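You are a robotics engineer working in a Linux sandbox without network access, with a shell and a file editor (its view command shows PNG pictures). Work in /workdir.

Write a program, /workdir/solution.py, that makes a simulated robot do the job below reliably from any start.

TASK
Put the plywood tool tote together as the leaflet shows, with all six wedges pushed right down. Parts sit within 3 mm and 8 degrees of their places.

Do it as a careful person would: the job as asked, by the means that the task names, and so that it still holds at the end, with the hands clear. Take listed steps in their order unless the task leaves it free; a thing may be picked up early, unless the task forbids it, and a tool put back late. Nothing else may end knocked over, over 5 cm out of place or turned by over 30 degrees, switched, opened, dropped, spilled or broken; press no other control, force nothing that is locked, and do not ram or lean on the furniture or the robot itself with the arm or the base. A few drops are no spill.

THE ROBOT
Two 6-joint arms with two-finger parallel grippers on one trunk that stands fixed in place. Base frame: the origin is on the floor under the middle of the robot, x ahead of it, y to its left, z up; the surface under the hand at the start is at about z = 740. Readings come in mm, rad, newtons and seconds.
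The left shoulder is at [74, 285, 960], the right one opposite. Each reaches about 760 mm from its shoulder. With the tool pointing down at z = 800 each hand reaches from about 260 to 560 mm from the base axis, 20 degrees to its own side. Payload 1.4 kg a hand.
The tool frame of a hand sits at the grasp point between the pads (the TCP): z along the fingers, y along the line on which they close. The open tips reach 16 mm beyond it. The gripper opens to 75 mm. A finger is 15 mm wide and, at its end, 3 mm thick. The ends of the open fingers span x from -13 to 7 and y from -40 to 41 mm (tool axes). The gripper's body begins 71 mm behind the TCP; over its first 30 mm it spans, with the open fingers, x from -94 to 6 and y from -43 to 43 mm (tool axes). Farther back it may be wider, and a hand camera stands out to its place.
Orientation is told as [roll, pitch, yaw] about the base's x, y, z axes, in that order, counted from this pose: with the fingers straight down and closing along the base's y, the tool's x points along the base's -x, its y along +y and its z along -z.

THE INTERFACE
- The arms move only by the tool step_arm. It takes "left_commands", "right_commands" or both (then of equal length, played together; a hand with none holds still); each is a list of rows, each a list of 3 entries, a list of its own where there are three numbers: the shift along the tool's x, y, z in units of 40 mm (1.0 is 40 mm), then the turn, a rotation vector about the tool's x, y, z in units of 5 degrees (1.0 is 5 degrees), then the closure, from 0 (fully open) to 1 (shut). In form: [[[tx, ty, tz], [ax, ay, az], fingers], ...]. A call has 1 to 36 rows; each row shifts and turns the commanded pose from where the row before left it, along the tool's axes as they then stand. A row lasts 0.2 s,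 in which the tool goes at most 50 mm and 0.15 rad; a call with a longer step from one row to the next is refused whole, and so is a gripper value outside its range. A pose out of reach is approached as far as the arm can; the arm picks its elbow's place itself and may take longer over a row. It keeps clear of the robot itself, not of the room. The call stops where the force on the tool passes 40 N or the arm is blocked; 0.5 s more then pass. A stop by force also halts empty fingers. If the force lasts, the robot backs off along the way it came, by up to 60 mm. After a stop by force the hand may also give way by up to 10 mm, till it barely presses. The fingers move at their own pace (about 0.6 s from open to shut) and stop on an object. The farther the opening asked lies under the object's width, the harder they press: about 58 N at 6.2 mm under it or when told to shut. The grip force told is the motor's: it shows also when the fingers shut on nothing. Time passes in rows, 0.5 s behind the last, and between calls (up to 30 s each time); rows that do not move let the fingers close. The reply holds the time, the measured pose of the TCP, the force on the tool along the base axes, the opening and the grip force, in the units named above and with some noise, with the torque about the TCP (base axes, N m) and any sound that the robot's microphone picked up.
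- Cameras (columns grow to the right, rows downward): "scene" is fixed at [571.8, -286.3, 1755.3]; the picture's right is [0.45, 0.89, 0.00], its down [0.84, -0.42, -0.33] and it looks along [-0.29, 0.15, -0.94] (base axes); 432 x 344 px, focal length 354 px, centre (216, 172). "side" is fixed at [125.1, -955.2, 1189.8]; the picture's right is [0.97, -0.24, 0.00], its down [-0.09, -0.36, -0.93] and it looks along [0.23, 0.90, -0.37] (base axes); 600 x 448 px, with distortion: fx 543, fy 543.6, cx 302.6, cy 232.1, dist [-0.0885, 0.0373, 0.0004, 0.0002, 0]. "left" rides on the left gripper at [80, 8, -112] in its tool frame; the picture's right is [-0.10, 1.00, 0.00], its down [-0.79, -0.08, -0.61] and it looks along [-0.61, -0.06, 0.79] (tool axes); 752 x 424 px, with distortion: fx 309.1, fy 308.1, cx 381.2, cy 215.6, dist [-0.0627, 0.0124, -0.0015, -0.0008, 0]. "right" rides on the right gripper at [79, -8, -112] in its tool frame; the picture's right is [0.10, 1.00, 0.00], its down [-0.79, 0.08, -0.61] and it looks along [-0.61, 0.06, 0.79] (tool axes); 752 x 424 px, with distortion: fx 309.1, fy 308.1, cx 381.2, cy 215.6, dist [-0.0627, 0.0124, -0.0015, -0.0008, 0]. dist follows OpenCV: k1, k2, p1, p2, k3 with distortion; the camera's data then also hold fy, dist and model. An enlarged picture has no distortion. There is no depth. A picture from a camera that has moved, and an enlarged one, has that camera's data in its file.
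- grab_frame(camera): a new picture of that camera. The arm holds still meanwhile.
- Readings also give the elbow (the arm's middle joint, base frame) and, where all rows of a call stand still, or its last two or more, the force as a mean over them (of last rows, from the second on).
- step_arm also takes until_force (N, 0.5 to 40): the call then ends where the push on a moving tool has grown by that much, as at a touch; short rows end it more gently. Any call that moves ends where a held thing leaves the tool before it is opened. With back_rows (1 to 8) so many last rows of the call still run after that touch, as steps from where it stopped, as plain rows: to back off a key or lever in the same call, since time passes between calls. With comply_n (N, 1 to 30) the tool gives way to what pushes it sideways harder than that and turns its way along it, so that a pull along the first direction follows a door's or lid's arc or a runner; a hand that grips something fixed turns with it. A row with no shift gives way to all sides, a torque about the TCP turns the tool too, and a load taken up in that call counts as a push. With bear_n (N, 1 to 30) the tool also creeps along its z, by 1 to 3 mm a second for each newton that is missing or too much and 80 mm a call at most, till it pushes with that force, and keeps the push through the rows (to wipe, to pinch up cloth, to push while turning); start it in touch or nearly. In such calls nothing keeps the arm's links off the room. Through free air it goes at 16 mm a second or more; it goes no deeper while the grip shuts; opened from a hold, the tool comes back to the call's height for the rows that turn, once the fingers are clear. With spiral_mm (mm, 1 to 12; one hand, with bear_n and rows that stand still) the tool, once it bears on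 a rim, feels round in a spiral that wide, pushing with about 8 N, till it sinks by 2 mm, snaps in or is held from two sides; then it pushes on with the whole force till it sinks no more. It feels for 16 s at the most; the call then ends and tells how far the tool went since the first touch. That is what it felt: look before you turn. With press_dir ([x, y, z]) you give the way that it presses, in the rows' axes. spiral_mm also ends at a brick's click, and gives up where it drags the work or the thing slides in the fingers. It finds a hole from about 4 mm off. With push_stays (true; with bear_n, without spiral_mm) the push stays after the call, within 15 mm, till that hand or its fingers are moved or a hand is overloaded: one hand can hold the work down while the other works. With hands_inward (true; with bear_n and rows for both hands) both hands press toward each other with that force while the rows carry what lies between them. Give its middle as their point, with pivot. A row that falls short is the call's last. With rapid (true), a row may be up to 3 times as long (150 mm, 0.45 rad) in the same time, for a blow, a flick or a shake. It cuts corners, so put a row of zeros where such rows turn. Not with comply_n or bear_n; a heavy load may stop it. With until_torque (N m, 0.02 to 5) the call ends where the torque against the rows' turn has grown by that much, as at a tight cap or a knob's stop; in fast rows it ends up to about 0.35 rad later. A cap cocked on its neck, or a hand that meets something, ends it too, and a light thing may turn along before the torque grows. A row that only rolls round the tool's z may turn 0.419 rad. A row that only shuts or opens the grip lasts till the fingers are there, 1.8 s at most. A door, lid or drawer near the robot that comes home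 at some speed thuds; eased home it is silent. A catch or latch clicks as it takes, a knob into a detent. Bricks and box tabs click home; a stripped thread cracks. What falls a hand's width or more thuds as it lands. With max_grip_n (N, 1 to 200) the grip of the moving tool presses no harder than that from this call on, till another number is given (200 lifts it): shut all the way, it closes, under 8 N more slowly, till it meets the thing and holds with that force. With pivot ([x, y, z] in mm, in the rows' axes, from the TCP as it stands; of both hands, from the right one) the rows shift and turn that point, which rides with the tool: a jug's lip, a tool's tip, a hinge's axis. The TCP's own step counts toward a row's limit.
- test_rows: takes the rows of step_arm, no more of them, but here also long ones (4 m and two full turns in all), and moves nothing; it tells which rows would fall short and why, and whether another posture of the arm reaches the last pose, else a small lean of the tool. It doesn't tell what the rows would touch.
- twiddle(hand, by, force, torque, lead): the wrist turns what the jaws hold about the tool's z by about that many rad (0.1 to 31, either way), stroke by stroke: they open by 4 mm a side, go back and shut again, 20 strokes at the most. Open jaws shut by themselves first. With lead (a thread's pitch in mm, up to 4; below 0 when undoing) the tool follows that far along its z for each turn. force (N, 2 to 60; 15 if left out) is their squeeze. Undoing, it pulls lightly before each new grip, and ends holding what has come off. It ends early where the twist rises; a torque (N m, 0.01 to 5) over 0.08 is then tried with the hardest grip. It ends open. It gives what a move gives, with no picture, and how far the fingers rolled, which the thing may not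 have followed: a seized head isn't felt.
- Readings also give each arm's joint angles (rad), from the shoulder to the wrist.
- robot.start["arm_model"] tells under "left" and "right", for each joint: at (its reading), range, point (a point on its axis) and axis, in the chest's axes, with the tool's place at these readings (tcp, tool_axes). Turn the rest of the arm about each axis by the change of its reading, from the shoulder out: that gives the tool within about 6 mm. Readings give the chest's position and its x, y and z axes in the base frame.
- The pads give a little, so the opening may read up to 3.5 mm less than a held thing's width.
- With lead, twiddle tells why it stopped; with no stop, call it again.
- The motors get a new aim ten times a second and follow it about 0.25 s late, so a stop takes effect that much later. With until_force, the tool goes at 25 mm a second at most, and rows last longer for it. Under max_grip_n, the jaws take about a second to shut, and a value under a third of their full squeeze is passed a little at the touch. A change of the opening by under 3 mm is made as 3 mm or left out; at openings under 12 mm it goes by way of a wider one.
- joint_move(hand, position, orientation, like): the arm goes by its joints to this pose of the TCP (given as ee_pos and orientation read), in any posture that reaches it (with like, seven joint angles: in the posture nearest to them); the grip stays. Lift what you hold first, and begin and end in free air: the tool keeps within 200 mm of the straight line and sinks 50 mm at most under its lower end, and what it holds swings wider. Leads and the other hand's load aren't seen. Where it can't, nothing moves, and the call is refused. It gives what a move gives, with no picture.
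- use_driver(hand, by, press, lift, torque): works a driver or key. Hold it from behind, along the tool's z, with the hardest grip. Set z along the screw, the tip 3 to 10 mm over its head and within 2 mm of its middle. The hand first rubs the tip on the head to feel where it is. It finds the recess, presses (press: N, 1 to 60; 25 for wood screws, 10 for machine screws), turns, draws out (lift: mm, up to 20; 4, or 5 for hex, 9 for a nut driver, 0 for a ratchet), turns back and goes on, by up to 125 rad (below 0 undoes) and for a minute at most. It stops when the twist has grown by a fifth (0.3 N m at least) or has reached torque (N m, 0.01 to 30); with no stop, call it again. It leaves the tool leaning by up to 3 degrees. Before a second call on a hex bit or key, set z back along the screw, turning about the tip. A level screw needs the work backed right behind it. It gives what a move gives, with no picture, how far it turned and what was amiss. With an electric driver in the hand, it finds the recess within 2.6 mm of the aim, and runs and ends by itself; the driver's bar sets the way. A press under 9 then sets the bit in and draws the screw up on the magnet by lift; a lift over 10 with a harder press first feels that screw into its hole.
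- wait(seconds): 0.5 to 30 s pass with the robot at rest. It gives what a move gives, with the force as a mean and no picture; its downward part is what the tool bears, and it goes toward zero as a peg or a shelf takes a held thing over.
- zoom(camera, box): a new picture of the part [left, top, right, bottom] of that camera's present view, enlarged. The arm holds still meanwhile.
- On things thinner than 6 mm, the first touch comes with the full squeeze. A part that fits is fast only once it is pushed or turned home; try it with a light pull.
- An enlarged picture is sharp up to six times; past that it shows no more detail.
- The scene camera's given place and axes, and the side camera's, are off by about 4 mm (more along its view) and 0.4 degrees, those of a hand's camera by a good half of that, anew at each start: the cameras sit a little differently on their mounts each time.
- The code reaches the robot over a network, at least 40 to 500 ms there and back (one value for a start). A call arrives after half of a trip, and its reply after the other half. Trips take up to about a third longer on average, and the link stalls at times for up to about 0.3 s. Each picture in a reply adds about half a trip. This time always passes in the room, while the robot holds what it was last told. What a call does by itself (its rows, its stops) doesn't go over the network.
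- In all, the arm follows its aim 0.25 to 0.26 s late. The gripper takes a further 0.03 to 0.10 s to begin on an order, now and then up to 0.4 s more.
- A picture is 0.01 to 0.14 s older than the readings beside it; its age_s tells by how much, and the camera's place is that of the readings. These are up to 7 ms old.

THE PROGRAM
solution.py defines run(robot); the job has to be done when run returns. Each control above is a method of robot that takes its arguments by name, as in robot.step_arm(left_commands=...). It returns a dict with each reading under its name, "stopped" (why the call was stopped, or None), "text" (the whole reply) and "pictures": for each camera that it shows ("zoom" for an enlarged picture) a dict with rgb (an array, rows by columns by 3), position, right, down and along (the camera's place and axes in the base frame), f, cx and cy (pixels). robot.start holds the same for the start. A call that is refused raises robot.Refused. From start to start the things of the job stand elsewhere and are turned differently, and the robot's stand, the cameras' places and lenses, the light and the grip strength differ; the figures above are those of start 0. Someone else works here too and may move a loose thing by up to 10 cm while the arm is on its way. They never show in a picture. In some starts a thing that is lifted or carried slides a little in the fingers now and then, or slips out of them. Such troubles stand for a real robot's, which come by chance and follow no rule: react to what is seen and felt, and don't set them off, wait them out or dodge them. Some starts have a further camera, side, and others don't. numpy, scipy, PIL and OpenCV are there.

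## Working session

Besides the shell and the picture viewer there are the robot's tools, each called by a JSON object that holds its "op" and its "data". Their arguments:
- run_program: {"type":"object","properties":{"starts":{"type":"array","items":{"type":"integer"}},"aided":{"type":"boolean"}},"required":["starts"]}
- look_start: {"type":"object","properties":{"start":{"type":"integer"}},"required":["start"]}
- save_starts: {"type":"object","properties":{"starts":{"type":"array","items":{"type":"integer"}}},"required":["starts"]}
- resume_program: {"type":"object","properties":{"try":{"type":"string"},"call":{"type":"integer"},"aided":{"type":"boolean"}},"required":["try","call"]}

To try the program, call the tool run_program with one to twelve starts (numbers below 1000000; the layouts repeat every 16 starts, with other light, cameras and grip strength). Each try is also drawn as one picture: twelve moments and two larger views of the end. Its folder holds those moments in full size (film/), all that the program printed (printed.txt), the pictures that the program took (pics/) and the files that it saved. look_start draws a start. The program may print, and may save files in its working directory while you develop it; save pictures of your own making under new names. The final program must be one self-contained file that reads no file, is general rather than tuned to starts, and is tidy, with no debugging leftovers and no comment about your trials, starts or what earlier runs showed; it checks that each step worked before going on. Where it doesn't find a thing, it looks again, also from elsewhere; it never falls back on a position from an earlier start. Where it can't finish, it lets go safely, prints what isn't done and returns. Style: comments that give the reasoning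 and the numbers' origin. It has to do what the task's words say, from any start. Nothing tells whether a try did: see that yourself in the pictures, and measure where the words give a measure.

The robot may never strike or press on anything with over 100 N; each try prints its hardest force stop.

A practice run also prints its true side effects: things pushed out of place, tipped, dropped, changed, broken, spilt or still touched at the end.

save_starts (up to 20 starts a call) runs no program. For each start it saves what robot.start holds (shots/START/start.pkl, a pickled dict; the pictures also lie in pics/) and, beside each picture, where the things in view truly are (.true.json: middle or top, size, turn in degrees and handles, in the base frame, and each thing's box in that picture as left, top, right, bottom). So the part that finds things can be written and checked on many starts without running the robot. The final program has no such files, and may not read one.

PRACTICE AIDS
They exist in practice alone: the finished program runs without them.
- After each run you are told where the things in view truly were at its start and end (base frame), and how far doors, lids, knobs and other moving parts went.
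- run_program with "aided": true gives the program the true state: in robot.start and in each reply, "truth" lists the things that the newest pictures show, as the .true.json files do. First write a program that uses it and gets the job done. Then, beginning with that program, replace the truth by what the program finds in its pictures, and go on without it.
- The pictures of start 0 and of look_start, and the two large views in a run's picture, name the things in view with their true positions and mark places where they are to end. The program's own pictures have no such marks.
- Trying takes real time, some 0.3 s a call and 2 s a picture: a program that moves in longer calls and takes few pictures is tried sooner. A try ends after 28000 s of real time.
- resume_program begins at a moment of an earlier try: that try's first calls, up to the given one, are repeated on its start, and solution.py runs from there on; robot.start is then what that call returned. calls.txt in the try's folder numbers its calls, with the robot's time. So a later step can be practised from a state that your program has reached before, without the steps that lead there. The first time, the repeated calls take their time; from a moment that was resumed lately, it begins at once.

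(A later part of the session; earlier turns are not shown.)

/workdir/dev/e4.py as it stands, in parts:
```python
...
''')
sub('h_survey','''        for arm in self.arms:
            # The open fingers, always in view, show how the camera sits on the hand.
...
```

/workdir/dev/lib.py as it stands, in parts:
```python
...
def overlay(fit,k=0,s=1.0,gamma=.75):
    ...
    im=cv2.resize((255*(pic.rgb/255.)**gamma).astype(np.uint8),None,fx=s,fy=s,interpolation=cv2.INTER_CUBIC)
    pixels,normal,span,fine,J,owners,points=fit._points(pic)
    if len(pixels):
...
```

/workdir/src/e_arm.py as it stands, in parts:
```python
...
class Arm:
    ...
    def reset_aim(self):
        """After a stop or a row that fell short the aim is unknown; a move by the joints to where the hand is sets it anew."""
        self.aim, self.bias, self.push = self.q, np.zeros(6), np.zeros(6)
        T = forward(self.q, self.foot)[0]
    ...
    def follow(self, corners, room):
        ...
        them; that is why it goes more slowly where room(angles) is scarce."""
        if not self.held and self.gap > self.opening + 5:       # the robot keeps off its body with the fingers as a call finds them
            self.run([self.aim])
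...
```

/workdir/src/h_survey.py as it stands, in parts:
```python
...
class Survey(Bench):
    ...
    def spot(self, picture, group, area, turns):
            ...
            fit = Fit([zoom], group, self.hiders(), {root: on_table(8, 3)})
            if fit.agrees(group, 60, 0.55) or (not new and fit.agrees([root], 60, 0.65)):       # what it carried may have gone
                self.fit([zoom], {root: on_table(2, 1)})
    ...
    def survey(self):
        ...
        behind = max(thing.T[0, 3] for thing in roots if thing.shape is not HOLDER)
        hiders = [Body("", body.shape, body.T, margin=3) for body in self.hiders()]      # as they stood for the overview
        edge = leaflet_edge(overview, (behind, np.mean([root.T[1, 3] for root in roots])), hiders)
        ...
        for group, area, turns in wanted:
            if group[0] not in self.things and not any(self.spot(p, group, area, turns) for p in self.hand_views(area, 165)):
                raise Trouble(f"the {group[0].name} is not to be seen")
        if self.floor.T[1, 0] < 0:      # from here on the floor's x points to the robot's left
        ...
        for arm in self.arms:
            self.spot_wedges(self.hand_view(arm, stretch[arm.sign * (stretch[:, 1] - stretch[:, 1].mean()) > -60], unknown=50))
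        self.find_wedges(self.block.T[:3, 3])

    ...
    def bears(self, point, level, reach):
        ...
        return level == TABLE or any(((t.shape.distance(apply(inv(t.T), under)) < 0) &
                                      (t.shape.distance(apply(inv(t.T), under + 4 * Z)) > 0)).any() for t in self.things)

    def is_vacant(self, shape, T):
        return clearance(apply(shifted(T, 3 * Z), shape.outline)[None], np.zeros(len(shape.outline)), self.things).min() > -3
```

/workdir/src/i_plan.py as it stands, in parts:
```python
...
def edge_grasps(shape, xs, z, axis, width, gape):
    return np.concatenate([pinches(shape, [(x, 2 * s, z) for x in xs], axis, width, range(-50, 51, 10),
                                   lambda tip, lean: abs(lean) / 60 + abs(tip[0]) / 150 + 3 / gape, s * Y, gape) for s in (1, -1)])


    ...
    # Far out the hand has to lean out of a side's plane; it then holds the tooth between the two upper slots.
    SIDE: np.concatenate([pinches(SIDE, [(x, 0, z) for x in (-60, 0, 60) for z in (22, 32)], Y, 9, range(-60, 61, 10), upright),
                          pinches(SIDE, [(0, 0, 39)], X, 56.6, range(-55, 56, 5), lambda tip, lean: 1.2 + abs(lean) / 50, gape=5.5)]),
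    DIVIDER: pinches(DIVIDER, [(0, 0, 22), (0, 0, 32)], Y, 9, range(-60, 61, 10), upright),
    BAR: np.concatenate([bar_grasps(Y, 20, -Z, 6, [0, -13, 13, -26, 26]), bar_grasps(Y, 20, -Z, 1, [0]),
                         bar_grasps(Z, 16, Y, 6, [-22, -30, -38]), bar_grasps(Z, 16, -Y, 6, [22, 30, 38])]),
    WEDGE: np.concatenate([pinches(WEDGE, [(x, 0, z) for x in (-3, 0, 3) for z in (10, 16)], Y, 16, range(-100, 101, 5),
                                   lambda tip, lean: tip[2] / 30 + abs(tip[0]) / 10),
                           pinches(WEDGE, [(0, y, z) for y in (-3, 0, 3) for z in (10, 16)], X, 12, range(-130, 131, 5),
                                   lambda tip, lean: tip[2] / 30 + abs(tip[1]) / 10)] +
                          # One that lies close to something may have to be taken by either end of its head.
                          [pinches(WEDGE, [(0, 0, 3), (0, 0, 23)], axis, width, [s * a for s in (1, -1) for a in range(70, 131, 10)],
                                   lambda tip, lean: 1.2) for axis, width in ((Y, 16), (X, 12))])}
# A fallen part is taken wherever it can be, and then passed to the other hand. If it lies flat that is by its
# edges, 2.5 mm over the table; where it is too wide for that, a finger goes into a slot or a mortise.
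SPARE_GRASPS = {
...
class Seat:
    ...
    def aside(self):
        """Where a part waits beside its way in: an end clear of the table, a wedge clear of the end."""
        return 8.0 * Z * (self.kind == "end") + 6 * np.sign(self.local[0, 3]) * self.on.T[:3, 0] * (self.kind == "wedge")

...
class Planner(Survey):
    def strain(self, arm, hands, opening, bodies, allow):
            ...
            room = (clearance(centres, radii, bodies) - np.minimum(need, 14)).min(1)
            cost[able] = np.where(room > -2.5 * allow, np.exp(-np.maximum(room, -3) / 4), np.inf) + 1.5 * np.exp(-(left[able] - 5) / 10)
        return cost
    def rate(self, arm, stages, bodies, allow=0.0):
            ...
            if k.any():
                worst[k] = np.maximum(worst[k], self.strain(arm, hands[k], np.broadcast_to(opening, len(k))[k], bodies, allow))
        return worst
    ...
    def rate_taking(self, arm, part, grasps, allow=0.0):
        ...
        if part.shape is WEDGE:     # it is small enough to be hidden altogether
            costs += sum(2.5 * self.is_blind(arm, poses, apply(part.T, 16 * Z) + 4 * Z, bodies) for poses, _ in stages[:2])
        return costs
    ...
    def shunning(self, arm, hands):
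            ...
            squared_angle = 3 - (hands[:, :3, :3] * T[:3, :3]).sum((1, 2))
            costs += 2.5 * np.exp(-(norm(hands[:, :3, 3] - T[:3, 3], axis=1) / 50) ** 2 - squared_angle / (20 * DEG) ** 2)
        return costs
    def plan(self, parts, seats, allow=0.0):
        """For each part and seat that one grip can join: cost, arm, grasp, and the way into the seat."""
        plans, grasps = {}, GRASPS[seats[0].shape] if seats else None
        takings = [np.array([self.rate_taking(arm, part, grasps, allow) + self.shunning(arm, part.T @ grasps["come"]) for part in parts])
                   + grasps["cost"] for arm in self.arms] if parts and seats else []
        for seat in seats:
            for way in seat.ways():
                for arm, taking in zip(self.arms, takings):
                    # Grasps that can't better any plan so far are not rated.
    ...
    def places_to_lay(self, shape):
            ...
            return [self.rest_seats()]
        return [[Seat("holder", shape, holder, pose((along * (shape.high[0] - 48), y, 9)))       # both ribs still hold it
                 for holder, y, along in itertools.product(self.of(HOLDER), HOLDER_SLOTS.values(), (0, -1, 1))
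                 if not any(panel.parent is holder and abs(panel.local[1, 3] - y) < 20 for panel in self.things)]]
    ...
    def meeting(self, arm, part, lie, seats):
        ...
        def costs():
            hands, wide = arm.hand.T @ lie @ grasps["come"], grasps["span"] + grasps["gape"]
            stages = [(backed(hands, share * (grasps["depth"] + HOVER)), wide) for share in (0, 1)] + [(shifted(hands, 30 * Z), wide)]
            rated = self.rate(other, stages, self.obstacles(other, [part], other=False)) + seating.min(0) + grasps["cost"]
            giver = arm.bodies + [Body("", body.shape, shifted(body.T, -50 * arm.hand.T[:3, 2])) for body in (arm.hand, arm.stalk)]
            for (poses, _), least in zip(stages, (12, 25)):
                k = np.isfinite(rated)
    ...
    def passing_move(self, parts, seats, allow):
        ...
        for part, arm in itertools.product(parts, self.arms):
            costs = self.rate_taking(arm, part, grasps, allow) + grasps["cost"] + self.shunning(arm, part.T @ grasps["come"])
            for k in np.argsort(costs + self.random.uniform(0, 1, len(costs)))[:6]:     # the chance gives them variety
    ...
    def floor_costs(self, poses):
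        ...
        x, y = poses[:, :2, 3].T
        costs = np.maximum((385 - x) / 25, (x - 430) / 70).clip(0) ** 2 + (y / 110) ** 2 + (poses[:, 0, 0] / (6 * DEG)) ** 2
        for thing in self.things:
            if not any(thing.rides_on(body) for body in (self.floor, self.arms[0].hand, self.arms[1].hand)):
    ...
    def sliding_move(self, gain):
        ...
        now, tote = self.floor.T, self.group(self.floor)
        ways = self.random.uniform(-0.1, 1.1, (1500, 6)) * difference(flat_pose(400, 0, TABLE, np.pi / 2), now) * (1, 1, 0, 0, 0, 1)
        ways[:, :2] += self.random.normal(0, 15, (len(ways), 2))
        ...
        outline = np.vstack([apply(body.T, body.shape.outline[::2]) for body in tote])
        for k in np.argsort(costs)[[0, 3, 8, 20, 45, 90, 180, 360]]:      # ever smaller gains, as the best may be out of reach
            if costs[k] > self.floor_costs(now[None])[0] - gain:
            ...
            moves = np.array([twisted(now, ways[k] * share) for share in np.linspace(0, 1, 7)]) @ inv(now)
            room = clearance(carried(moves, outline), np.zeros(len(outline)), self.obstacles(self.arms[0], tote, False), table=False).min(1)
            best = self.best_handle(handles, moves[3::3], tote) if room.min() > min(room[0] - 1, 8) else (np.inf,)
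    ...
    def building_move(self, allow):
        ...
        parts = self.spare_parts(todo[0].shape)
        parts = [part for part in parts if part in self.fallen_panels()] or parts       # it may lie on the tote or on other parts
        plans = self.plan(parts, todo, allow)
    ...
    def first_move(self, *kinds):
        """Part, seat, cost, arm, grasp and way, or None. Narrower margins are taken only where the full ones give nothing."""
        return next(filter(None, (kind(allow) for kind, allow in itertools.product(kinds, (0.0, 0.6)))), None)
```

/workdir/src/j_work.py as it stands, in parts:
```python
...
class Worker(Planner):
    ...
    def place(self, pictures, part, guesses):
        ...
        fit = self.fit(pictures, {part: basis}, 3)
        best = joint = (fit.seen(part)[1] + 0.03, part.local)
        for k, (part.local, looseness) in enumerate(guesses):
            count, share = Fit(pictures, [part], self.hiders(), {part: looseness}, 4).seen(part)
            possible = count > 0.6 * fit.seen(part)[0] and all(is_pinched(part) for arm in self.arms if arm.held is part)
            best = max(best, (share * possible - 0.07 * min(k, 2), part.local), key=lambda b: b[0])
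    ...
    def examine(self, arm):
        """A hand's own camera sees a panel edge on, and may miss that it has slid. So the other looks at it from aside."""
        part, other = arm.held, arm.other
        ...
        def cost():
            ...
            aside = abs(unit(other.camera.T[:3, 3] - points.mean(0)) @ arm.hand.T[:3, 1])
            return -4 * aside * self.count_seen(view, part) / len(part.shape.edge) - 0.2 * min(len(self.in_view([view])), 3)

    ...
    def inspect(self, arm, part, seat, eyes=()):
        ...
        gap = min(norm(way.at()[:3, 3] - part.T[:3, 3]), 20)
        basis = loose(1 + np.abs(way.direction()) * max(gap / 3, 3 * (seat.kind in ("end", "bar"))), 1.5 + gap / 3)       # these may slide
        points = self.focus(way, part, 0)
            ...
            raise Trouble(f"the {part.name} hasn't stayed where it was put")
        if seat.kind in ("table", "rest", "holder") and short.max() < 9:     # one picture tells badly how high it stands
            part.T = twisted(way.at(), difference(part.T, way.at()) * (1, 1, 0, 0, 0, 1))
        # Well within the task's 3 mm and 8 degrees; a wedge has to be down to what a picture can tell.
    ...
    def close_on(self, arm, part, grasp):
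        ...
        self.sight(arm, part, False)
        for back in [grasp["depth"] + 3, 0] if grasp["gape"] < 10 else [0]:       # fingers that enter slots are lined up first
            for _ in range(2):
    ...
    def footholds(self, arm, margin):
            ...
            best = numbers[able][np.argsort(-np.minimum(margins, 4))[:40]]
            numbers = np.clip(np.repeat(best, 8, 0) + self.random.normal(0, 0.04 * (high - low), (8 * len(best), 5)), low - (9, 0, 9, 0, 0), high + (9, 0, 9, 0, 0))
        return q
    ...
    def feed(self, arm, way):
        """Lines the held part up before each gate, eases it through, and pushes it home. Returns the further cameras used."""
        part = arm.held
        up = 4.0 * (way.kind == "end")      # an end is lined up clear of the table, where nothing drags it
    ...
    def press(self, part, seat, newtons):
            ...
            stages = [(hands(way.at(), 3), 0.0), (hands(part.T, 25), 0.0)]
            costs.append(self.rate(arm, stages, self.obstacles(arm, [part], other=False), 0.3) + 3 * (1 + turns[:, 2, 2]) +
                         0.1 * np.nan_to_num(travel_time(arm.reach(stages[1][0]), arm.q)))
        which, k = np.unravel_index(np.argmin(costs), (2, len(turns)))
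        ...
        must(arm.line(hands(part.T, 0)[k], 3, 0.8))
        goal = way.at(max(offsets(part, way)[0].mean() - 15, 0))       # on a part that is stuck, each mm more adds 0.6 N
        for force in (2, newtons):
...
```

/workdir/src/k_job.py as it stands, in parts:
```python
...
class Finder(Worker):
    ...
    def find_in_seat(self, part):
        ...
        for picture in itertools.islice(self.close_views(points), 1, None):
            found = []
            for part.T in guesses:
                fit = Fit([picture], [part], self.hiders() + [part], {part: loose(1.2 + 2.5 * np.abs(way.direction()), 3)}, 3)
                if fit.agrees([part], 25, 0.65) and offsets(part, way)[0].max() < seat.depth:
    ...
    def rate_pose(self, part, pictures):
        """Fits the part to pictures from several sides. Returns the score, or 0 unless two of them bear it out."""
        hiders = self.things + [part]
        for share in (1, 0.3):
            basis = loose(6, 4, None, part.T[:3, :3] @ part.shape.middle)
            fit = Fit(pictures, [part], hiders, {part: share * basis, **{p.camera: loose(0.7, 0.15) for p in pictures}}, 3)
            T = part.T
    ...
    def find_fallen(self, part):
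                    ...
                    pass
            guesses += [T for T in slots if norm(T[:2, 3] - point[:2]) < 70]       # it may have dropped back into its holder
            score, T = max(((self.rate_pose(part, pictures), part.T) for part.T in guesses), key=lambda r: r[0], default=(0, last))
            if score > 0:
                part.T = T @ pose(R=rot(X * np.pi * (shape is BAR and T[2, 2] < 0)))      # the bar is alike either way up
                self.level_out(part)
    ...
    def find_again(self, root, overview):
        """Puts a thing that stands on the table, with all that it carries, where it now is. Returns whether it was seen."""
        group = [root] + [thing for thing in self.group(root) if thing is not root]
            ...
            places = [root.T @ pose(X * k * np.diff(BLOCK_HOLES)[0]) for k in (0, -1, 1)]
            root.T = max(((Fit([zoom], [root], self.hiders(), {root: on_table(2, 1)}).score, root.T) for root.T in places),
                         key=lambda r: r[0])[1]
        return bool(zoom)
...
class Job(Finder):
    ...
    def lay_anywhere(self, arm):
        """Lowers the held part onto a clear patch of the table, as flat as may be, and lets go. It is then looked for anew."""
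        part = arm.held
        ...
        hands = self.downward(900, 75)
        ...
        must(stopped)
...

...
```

```bash
cd /workdir; rm -rf tmp/src_pre; cp -r src tmp/src_pre; cat > /tmp/e2.py <<'EOF'
import sys,re; sys.path.insert(0,'/workdir/dev')
from ed import sub
def br(f,where):
    """break the one long line that holds `where` at the | in it; align to the innermost open bracket"""
    p=f'/workdir/src/{f}.py';L=open(p).read().split('\n');plain=where.replace('|','')
    ks=[k for k,l in enumerate(L) if plain in l and len(l)>120];assert len(ks)==1,(f,where,ks)
    k=ks[0];l=L[k];at=l.index(plain)+where.index('|');st=[]
    for i,c in enumerate(l[:at]):
        if c in '([{': st.append(i)
        elif c in ')]}' and st: st.pop()
    ind=st[-1]+1 if st else len(l)-len(l.lstrip())
    L[k:k+1]=[l[:at].rstrip(),' '*ind+l[at:].lstrip()];open(p,'w').write('\n'.join(L))
def up(f,where,text=None):
    p=f'/workdir/src/{f}.py';L=open(p).read().split('\n')
    ks=[k for k,l in enumerate(L) if where in l];assert len(ks)==1,(f,where,ks)
    k=ks[0];code,c=L[k].split('  # ');c=c.strip()
    L[k:k+1]=[' '*(len(code)-len(code.lstrip()))+'# '+(text or c[0].upper()+c[1:]+'.'),code.rstrip()];open(p,'w').write('\n'.join(L))
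br('b_shapes','solids[0])) |for s, f')
br('b_shapes','(148, 271)) |for y')
sub('c_fit','"""Visible edge points: pixels, normals, lengths, errors (px, half of one being noise), derivatives, owners, places."""',
 '"""The edge points in view: pixels, normals, lengths, errors (in pixels, half of one being noise),\n        derivatives, owners and places."""')
sub('c_fit','# Real edges are some 0.2 mm vague; where a rounded one parts two faces in view, the light decides its place.','# Real edges are some 0.2 mm vague; the light decides where a rounded one between two faces shows.')
br('c_fit','span[:, None]) |for t in')
sub('c_fit','''        self.place, self.strength, self.J, self.fine, self.doubt, self.owners, self.points = map(np.concatenate, zip(*found))''',
 '''        self.place, self.strength, self.J, self.fine, self.doubt, self.owners = map(np.concatenate, zip(*found))''')
sub('c_fit','J, fine, doubt, owners, points))','J, fine, doubt, owners))')
sub('c_fit','pixels, normal, span, fine, J, owners, points = self._points(picture)','pixels, normal, span, fine, J, owners = self._points(picture)')
sub('c_fit','depth), J, owners, points\n','depth), J, owners\n')
sub('c_fit','derivatives, owners and places.','derivatives and owners.')
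sub('dev/lib.py','J,owners,points=fit._points','J,owners=fit._points')
sub('c_fit','''        like = self.strength[rows].astype(np.float32) * np.exp(-0.5 * (miss / width[rows, None].astype(np.float32)) ** 2)
        return miss, like''','''        sigmas = miss / width[rows, None].astype(np.float32)
        return miss, self.strength[rows].astype(np.float32) * np.exp(-0.5 * sigmas ** 2)''')
sub('c_fit','''len(self.J)
                              + np.eye(self.size))''','''len(self.J)
                    + np.eye(self.size))''')
sub('e_arm','''"""After a stop or a row that fell short the aim is unknown; a move by the joints to where the hand is sets it anew."""''',
'''"""After a stop or a row that fell short the aim is unknown; a move by the joints to where
        the hand is sets it anew."""''')
br('e_arm','.tolist(), |orientation=')
up('e_arm','the robot keeps off its body')
sub('f_find','"""The best poses on the table, within the area and between two turns, for shapes at poses relative to one another."""',
 '"""The best poses on the table, within the area and between two turns, for a group of (shape, pose)."""')
sub('f_find','''    slants = np.arccos(1 - 0.6 * count / len(count))[:, None] * np.c_[np.cos(2.4 * count), np.sin(2.4 * count), 0 * count]
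''','''    axes = np.c_[np.cos(2.4 * count), np.sin(2.4 * count), 0 * count]
    slants = np.arccos(1 - 0.6 * count / len(count))[:, None] * axes
''')
br('f_find','np.pi / 2) |for spin')
br('f_find','points[..., 2:]), |np.arctan2')
sub('f_find','''        pixels, depth = picture.project(points)
        seen = picture.within(pixels, depth) & unhidden(picture.camera.T[:3, 3], points.reshape(-1, 3), hiders).reshape(back.shape)
''','''        pixels, seen = sighted(picture, points, hiders)
''')
sub('f_find','''    pixels, depth = picture.project(points)
    seen = picture.within(pixels, depth) & unhidden(picture.camera.T[:3, 3], points.reshape(-1, 3), hiders).reshape(depth.shape)
''','''    pixels, seen = sighted(picture, points, hiders)
''')
sub('f_find','''def leaflet_edge(''','''def sighted(picture, points, hiders):
    """The pixels of a grid of points, and which of them the picture shows."""
    pixels, depth = picture.project(points)
    free = unhidden(picture.camera.T[:3, 3], points.reshape(-1, 3), hiders)
    return pixels, picture.within(pixels, depth) & free.reshape(depth.shape)


def leaflet_edge(''')
br('f_find','np.ones(53)), |borderType')
sub('f_find','else None\n\n\n\n\ndef table_side','else None\n\n\ndef table_side')
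sub('g_bench','''(0.7, 0, 0.3)), DIVIDER: ((0.6, 0.6, 0.2), (0.7, 0, 0.4)),
        BAR: ((3.0, 0.6, 0.4), (0, 0, 0.3)), WEDGE''','''(0.7, 0, 0.3)),
        DIVIDER: ((0.6, 0.6, 0.2), (0.7, 0, 0.4)), BAR: ((3.0, 0.6, 0.4), (0, 0, 0.3)),
        WEDGE''')
up('g_bench','the latter leans on something',"One that isn't level leans on something, and is loose all ways.")
br('g_bench','for a in self.arms |if a.held in shown')
sub('g_bench','''        if self.bar in shown and self.bar.home is not None and self.bar not in free and fit.result(self.bar)[1][0, 0] < 0.25 ** 2:
            self.bar.home = shifted(self.bar.home, X * (self.bar.local - self.bar.home)[0, 3])      # its slide is seen clearly
''','''        bar = self.bar
        if bar in shown and bar.home is not None and bar not in free and fit.result(bar)[1][0, 0] < 0.25 ** 2:
            bar.home = shifted(bar.home, X * (bar.local - bar.home)[0, 3])      # its slide is seen clearly
''')
sub('g_bench','''            detours = [way[:2] + [(way[1] + way[2]) / 2 + self.random.normal(0, (0.35, 0.4, 0.3, 0.4, 0.4, 0.5))] + way[2:]
''','''            spread = (0.35, 0.4, 0.3, 0.4, 0.4, 0.5)
            detours = [way[:2] + [(way[1] + way[2]) / 2 + self.random.normal(0, spread)] + way[2:]
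''')
up('h_survey','what it carried may have gone',"What a known thing carried may have gone.")
up('h_survey','as they stood for the overview',"What stands in the way, as it stood for the overview.")
sub('h_survey','''            if group[0] not in self.things and not any(self.spot(p, group, area, turns) for p in self.hand_views(area, 165)):
''','''            views = self.hand_views(area, 165)
            if group[0] not in self.things and not any(self.spot(picture, group, area, turns) for picture in views):
''')
sub('h_survey','''            self.spot_wedges(self.hand_view(arm, stretch[arm.sign * (stretch[:, 1] - stretch[:, 1].mean()) > -60], unknown=50))
''','''            its_half = stretch[arm.sign * (stretch[:, 1] - stretch[:, 1].mean()) > -60]
            self.spot_wedges(self.hand_view(arm, its_half, unknown=50))
''')
sub('h_survey',''' > 0)).any() for t in self.things)''',''' > 0)).any()
                                     for t in self.things)''')
sub('h_survey','''        return clearance(apply(shifted(T, 3 * Z), shape.outline)[None], np.zeros(len(shape.outline)), self.things).min() > -3''',
'''        points = apply(shifted(T, 3 * Z), shape.outline)
        return clearance(points[None], np.zeros(len(points)), self.things).min() > -3''')
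sub('i_plan','''3 / gape, s * Y, gape) for s in (1, -1)])''','''3 / gape, s * Y, gape)
                           for s in (1, -1)])''')
br('i_plan','range(0, 360, 30), |lambda')
sub('i_plan','''    SIDE: np.concatenate([pinches(SIDE, [(x, 0, z) for x in (-60, 0, 60) for z in (22, 32)], Y, 9, range(-60, 61, 10), upright),
                          pinches(SIDE, [(0, 0, 39)], X, 56.6, range(-55, 56, 5), lambda tip, lean: 1.2 + abs(lean) / 50, gape=5.5)]),
''','''    SIDE: np.concatenate([
        pinches(SIDE, [(x, 0, z) for x in (-60, 0, 60) for z in (22, 32)], Y, 9, range(-60, 61, 10), upright),
        pinches(SIDE, [(0, 0, 39)], X, 56.6, range(-55, 56, 5), lambda tip, lean: 1.2 + abs(lean) / 50, gape=5.5)]),
''')
s=open('/workdir/src/i_plan.py').read()
a=s.index('    WEDGE: np.concatenate([pinches(WEDGE');b=s.index('# A fallen part is taken')
sub('i_plan',s[a:b],'''    WEDGE: np.concatenate(
        [pinches(WEDGE, [(x, 0, z) for x in (-3, 0, 3) for z in (10, 16)], Y, 16, range(-100, 101, 5),
                 lambda tip, lean: tip[2] / 30 + abs(tip[0]) / 10),
         pinches(WEDGE, [(0, y, z) for y in (-3, 0, 3) for z in (10, 16)], X, 12, range(-130, 131, 5),
                 lambda tip, lean: tip[2] / 30 + abs(tip[1]) / 10)] +
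        # One that lies close to something may have to be taken by either end of its head.
        [pinches(WEDGE, [(0, 0, 3), (0, 0, 23)], axis, width, [s * a for s in (1, -1) for a in range(70, 131, 10)],
                 lambda tip, lean: 1.2) for axis, width in ((Y, 16), (X, 12))])}
''')
br('i_plan','X, 56.6, 5.5), |edge_grasps(SIDE, (-115')
br('i_plan','range(-50, 51, 10), |lambda tip, lean: abs(lean) / 60)])}')
sub('i_plan','''        return 8.0 * Z * (self.kind == "end") + 6 * np.sign(self.local[0, 3]) * self.on.T[:3, 0] * (self.kind == "wedge")''',
'''        outward = np.sign(self.local[0, 3]) * self.on.T[:3, 0]
        return 8.0 * Z * (self.kind == "end") + 6 * outward * (self.kind == "wedge")''')
sub('i_plan','''            cost[able] = np.where(room > -2.5 * allow, np.exp(-np.maximum(room, -3) / 4), np.inf) + 1.5 * np.exp(-(left[able] - 5) / 10)''',
'''            cramped = np.where(room > -2.5 * allow, np.exp(-np.maximum(room, -3) / 4), np.inf)
            cost[able] = cramped + 1.5 * np.exp(-(left[able] - 5) / 10)''')
sub('i_plan','''                worst[k] = np.maximum(worst[k], self.strain(arm, hands[k], np.broadcast_to(opening, len(k))[k], bodies, allow))''',
'''                costs = self.strain(arm, hands[k], np.broadcast_to(opening, len(k))[k], bodies, allow)
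                worst[k] = np.maximum(worst[k], costs)''')
sub('i_plan','''            costs += sum(2.5 * self.is_blind(arm, poses, apply(part.T, 16 * Z) + 4 * Z, bodies) for poses, _ in stages[:2])''',
'''            head = apply(part.T, 16 * Z) + 4 * Z
            costs += sum(2.5 * self.is_blind(arm, poses, head, bodies) for poses, _ in stages[:2])''')
br('i_plan','grasps["gape"]) |for share in (0, 1, 0.5)')
br('i_plan','grasps["width"]) |for short in')
sub('i_plan','''            costs += 2.5 * np.exp(-(norm(hands[:, :3, 3] - T[:3, 3], axis=1) / 50) ** 2 - squared_angle / (20 * DEG) ** 2)''',
'''            distance = norm(hands[:, :3, 3] - T[:3, 3], axis=1)
            costs += 2.5 * np.exp(-(distance / 50) ** 2 - squared_angle / (20 * DEG) ** 2)''')
sub('i_plan','''        plans, grasps = {}, GRASPS[seats[0].shape] if seats else None
        takings = [np.array([self.rate_taking(arm, part, grasps, allow) + self.shunning(arm, part.T @ grasps["come"]) for part in parts])
                   + grasps["cost"] for arm in self.arms] if parts and seats else []
''','''        if not parts or not seats:
            return {}
        plans, grasps = {}, GRASPS[seats[0].shape]
        takings = [np.array([self.rate_taking(arm, part, grasps, allow) + self.shunning(arm, part.T @ grasps["come"])
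                             for part in parts]) + grasps["cost"] for arm in self.arms]
''')
br('i_plan','DECK_Z))) |for s in (1, -1) for t')
sub('i_plan','''        return [[Seat("holder", shape, holder, pose((along * (shape.high[0] - 48), y, 9)))       # both ribs still hold it
''','''        return [[Seat("holder", shape, holder, pose((along * (shape.high[0] - 48), y, 9)))      # still on both ribs
''')
br('i_plan','seat.ways()], 0) |for seat in seats')
sub('i_plan','''            stages = [(backed(hands, share * (grasps["depth"] + HOVER)), wide) for share in (0, 1)] + [(shifted(hands, 30 * Z), wide)]
            rated = self.rate(other, stages, self.obstacles(other, [part], other=False)) + seating.min(0) + grasps["cost"]
            giver = arm.bodies + [Body("", body.shape, shifted(body.T, -50 * arm.hand.T[:3, 2])) for body in (arm.hand, arm.stalk)]
''','''            stages = [(hands, wide), (backed(hands, grasps["depth"] + HOVER), wide), (shifted(hands, 30 * Z), wide)]
            rated = self.rate(other, stages, self.obstacles(other, [part], other=False))
            rated += seating.min(0) + grasps["cost"]
            giver = arm.bodies + [Body("", body.shape, shifted(body.T, -50 * arm.hand.T[:3, 2]))
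                                  for body in (arm.hand, arm.stalk)]
''')
sub('i_plan','''            costs = self.rate_taking(arm, part, grasps, allow) + grasps["cost"] + self.shunning(arm, part.T @ grasps["come"])''',
'''            costs = self.rate_taking(arm, part, grasps, allow) + self.shunning(arm, part.T @ grasps["come"])
            costs += grasps["cost"]''')
br('i_plan','self.table_seats(WEDGE_LIES[1:]), |self.table_seats(WEDGE_LIES[:1])[:30]')
sub('i_plan','''.clip(0) ** 2 + (y / 110) ** 2 + (poses[:, 0, 0] / (6 * DEG)) ** 2''','''.clip(0) ** 2 + (y / 110) ** 2
        costs += (poses[:, 0, 0] / (6 * DEG)) ** 2''')
sub('i_plan','''        ways = self.random.uniform(-0.1, 1.1, (1500, 6)) * difference(flat_pose(400, 0, TABLE, np.pi / 2), now) * (1, 1, 0, 0, 0, 1)''',
'''        ways = self.random.uniform(-0.1, 1.1, (1500, 6)) * difference(flat_pose(400, 0, TABLE, np.pi / 2), now) * FLAT''')
up('i_plan','ever smaller gains',"Ever smaller gains are tried, as the best may be out of reach.")
sub('i_plan','''            room = clearance(carried(moves, outline), np.zeros(len(outline)), self.obstacles(self.arms[0], tote, False), table=False).min(1)''',
'''            others = self.obstacles(self.arms[0], tote, other=False)
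            room = clearance(carried(moves, outline), np.zeros(len(outline)), others, table=False).min(1)''')
up('i_plan','it may lie on the tote or on other parts',"A fallen panel comes first, as it may lie on the tote or on other parts.")
sub('i_plan','''"""Part, seat, cost, arm, grasp and way, or None. Narrower margins are taken only where the full ones give nothing."""''',
'''"""Part, seat, cost, arm, grasp and way, or None. Narrower margins are taken only where
        the full ones give nothing."""''')
sub('j_work','''            possible = count > 0.6 * fit.seen(part)[0] and all(is_pinched(part) for arm in self.arms if arm.held is part)''',
'''            possible = count > 0.6 * fit.seen(part)[0] and (not held or is_pinched(part))''')
sub('j_work','''        best = joint = (fit.seen(part)[1] + 0.03, part.local)
''','''        best = joint = (fit.seen(part)[1] + 0.03, part.local)
        held = any(arm.held is part for arm in self.arms)
''')
sub('j_work','''        part = arm.held
        basis = loose((slip, 0.3, slip), (0.6, 1.5 * slip, 0.7), arm.hand.T, apply(arm.hand.T, FINGERTIP * Z) - part.T[:3, 3])''',
'''        part, tips = arm.held, apply(arm.hand.T, FINGERTIP * Z)
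        basis = loose((slip, 0.3, slip), (0.6, 1.5 * slip, 0.7), arm.hand.T, tips - part.T[:3, 3])''')
sub('j_work','''"""A hand's own camera sees a panel edge on, and may miss that it has slid. So the other looks at it from aside."""''',
'''"""A hand's own camera sees a panel edge on, and may miss that it has slid. So the other looks from aside."""''')
sub('j_work','''            return -4 * aside * self.count_seen(view, part) / len(part.shape.edge) - 0.2 * min(len(self.in_view([view])), 3)''',
'''            seen = self.count_seen(view, part) / len(part.shape.edge)
            return -4 * aside * seen - 0.2 * min(len(self.in_view([view])), 3)''')
br('j_work','220, 400, 5), |lambda')
sub('j_work','''        basis = loose(1 + np.abs(way.direction()) * max(gap / 3, 3 * (seat.kind in ("end", "bar"))), 1.5 + gap / 3)       # these may slide''',
'''        along = max(gap / 3, 3 * (seat.kind in ("end", "bar")))     # these may slide
        basis = loose(1 + np.abs(way.direction()) * along, 1.5 + gap / 3)''')
up('j_work','one picture tells badly',"One picture tells badly how high it stands.")
up('j_work','fingers that enter slots')
sub('j_work','''            numbers = np.clip(np.repeat(best, 8, 0) + self.random.normal(0, 0.04 * (high - low), (8 * len(best), 5)), low - (9, 0, 9, 0, 0), high + (9, 0, 9, 0, 0))''',
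'''            numbers = np.repeat(best, 8, 0) + self.random.normal(0, 0.04 * (high - low), (8 * len(best), 5))
            numbers = np.clip(numbers, low - (9, 0, 9, 0, 0), high + (9, 0, 9, 0, 0))       # the two turns have no end''')
sub('j_work','''pushes it home. Returns the further cameras used."""''','''pushes it home.
        Returns the further cameras used."""''')
sub('j_work','''other=False), 0.3) + 3 * (1 + turns[:, 2, 2]) +
                         0.1''','''other=False), 0.3) +
                         3 * (1 + turns[:, 2, 2]) + 0.1''')
up('j_work','on a part that is stuck')
sub('k_job','''            found = []
            for part.T in guesses:
                fit = Fit([picture], [part], self.hiders() + [part], {part: loose(1.2 + 2.5 * np.abs(way.direction()), 3)}, 3)''',
'''            found, basis = [], loose(1.2 + 2.5 * np.abs(way.direction()), 3)
            for part.T in guesses:
                fit = Fit([picture], [part], self.hiders() + [part], {part: basis}, 3)''')
sub('k_job','''        hiders = self.things + [part]
''','''        hiders, cameras = self.things + [part], {picture.camera: loose(0.7, 0.15) for picture in pictures}
''')
sub('k_job','**{p.camera: loose(0.7, 0.15) for p in pictures}}, 3)','**cameras}, 3)')
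up('k_job','it may have dropped back')
br('k_job','for part.T in guesses), |key=')
up('k_job','the bar is alike either')
sub('k_job','''"""Puts a thing that stands on the table, with all that it carries, where it now is. Returns whether it was seen."""''',
'''"""Puts a thing on the table, with all that it carries, where it now is. Returns whether it was seen."""''')
sub('k_job','''.score, root.T) for root.T in places),
                         key''','''.score, root.T)
                          for root.T in places), key''')
br('k_job','self.of(HOLDER) |if not self.find_again')
sub('k_job','''"""Lowers the held part onto a clear patch of the table, as flat as may be, and lets go. It is then looked for anew."""''',
'''"""Lowers the held part onto a clear patch of the table, as flat as may be, lets go and looks for it anew."""''')
sub('k_job','''        spots = self.clearings(part.shape, (WEDGE_LIES if part.shape is WEDGE else LIES[part.shape])[-1:]) @ (*part.shape.middle, 1)''',
'''        lies = WEDGE_LIES if part.shape is WEDGE else LIES[part.shape]
        spots = self.clearings(part.shape, lies[-1:]) @ (*part.shape.middle, 1)''')
up('k_job','this may have slid over the hole',"The bar or an end may have slid over the hole.")
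sub('k_job','''        seat, way = next(((seat, way) for seat in itertools.chain(*options) for way in [self.bring(arm, seat)] if way), (None, None))''',
'''        tried = ((seat, self.bring(arm, seat)) for seat in itertools.chain(*options))
        seat, way = next((pair for pair in tried if pair[1]), (None, None))''')
up('k_job','most is gained before')
up('k_job','the grip was chosen for where',"A held part's grip was chosen for where the tote lay.")
sub('k_job','''                drop = next(mm for mm in range(0, 900, 2) if clearance(
                    corners_of([arm.held])[None] - mm * Z, np.zeros(len(arm.held.shape.corners)), self.obstacles(arm)).min() < 3)''',
'''                points, bodies = corners_of([arm.held]), self.obstacles(arm)
                drop = next(mm for mm in range(0, 900, 2)
                            if clearance(points[None] - mm * Z, np.zeros(len(points)), bodies).min() < 3)''')
sub('k_job','''            print("Not done: " + (", ".join(left) or "the last check" if self.steps else "the parts were not all found") + ".")''',
'''            print(f"Not done: {', '.join(left) or ('the last check' if self.steps else 'finding the parts')}.")''')
sub('a_base','''norm, inv =''','''FLAT = np.array([1, 1, 0, 0, 0, 1])         # the parts of a twist that keep a thing on the table
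norm, inv =''')
sub('j_work','way.at()) * (1, 1, 0, 0, 0, 1))','way.at()) * FLAT)')
sub('k_job','self.floor.T) * (1, 1, 0, 0, 0, 1))','self.floor.T) * FLAT)')
EOF
python /tmp/e2.py; grep -n '.\{121,\}' src/*.py | grep -v 'say(' | sed 's/^src\///'; grep -n "\.points\b" src/*.py dev/h.py dev/lib.py
```

```text
k_job.py:192:            "lean", round(angle_between((way.at() @ grasp["T"])[:3, 2], -Z) / DEG)) if way else ("PASS",)), "w", grasp["width"])
```

```bash
cd /workdir; cat > /tmp/e3.py <<'EOF'
import sys,re; sys.path.insert(0,'/workdir/dev')
from ed import sub
sub('a_base','''import contextlib
import copy
import itertools

import cv2
''','''"""Puts the plywood tool tote together in the leaflet's order: the two ends onto the floor's tenons,
four wedges, the two sides, the two dividers, the bar, and its two wedges.

The joints have under a millimetre of play, while the hands truly lie some millimetres and degrees from
where they are read. So every part has a solid model whose edges are fitted to the pictures. That finds the
things, shows where a hand truly is and how a part lies in it, and checks each part once it is set in.
Hand, grasp and way are chosen anew for each part from the same models. While one hand sets a part in, the
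other watches from aside and, for the ends, holds the floor down. Whenever a check fails, the hands draw
back, the bench is looked over again, and the work goes on from what is seen there.

The file runs from the bottom layer up: poses, models, fitting, kinematics, an arm, finding things,
the bench, planning, taking and setting in, and the whole job.
"""
import contextlib
import copy
import itertools
import os

os.environ.setdefault("OPENBLAS_NUM_THREADS", "1")      # the matrices are small; more threads only cost time

import cv2
''')
sub('k_job','# A smooth run takes some 40 steps; these limits only end one that gets nowhere.','# Taking and setting in 13 parts, with changes of grip, makes some 40 steps; these limits only end work\n# that gets nowhere.')
EOF
python /tmp/e3.py; python build.py /tmp/sol.py; cd /tmp; python -c "
import sol; print('ok')"; python - <<'EOF'
# crude undefined-name and unused-name check
import ast,builtins,symtable
src=open('/tmp/sol.py').read()
top=symtable.symtable(src,'s','exec')
G={s.get_name() for s in top.get_symbols() if s.is_assigned() or s.is_imported() or s.is_namespace()}
def walk(t):
    for s in t.get_symbols():
        if s.is_global() and s.is_referenced() and s.get_name() not in G and not hasattr(builtins,s.get_name()): print('undefined',t.get_name(),s.get_name())
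        if t.get_type()=='function' and s.is_local() and not s.is_referenced() and not s.is_parameter() and s.get_name()!='_':
            if not any(s.get_name() in [x.get_name() for x in c.get_symbols() if x.is_free()] for c in t.get_children()): print('unused',t.get_name(),s.get_name())
        if t.get_type()=='function' and s.is_parameter() and not s.is_referenced() and s.get_name() not in('self','.0') and t.get_name()!='lambda':
            if not any(s.get_name() in [x.get_name() for x in c.get_symbols() if x.is_free()] for c in t.get_children()): print('unused param',t.get_name(),s.get_name())
    for c in t.get_children(): walk(c)
walk(top)
import re
for n in ast.walk(ast.parse(src)):
    if isinstance(n,(ast.FunctionDef,ast.ClassDef)) and len(re.findall(r'\b'+n.name+r'\b',src))<2: print('never used',n.name)
for g in G:
    if len(re.findall(r'\b'+g+r'\b',src))<2: print('global never used',g)
attrs=set(re.findall(r'\.(\w+)\b',src))
for a in attrs:
    if len(re.findall(r'\.'+a+r'\b',src))==1 and re.search(r'self\.'+a+r'\b[^(]*=',src) and not re.search('def '+a,src): print('attr once',a)
EOF
```

```text
3108 lines; longest 120
ok
unused param slab thickness
unused param __init__ rounding
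unused __init__ most
unused param loose pivot
unused loose turn
unused param seen bodies
unused finger_points inner
unused finger_points outer
unused follow at
unused stir spoke
unused param best_matches picture
unused param best_matches known
unused param silhouette picture
unused param silhouette T
unused param silhouette scale
unused param table_side near
unused table_side y
unused param group root
unused param in_view pictures
unused param freedoms pictures
unused param obstacles but
unused param raised height
unused raised inward
unused param room_below share
unused route spread
unused param of shape
unused hand_views x
unused spot lie
unused identify hole
unused param edge_grasps shape
unused param edge_grasps xs
unused param edge_grasps z
unused param edge_grasps axis
unused param edge_grasps width
unused ways T
unused ways cost
unused ways way
unused rate_taking hands
unused rate_taking wide
unused rate_seating hands
unused seats floor
unused seats across
unused best_handle wide
unused param views points
unused watch down
unused watch wide
unused watch moves
unused param focus way
unused look beside
unused resting ray
unused take_stock overview
unused take_next cost
```

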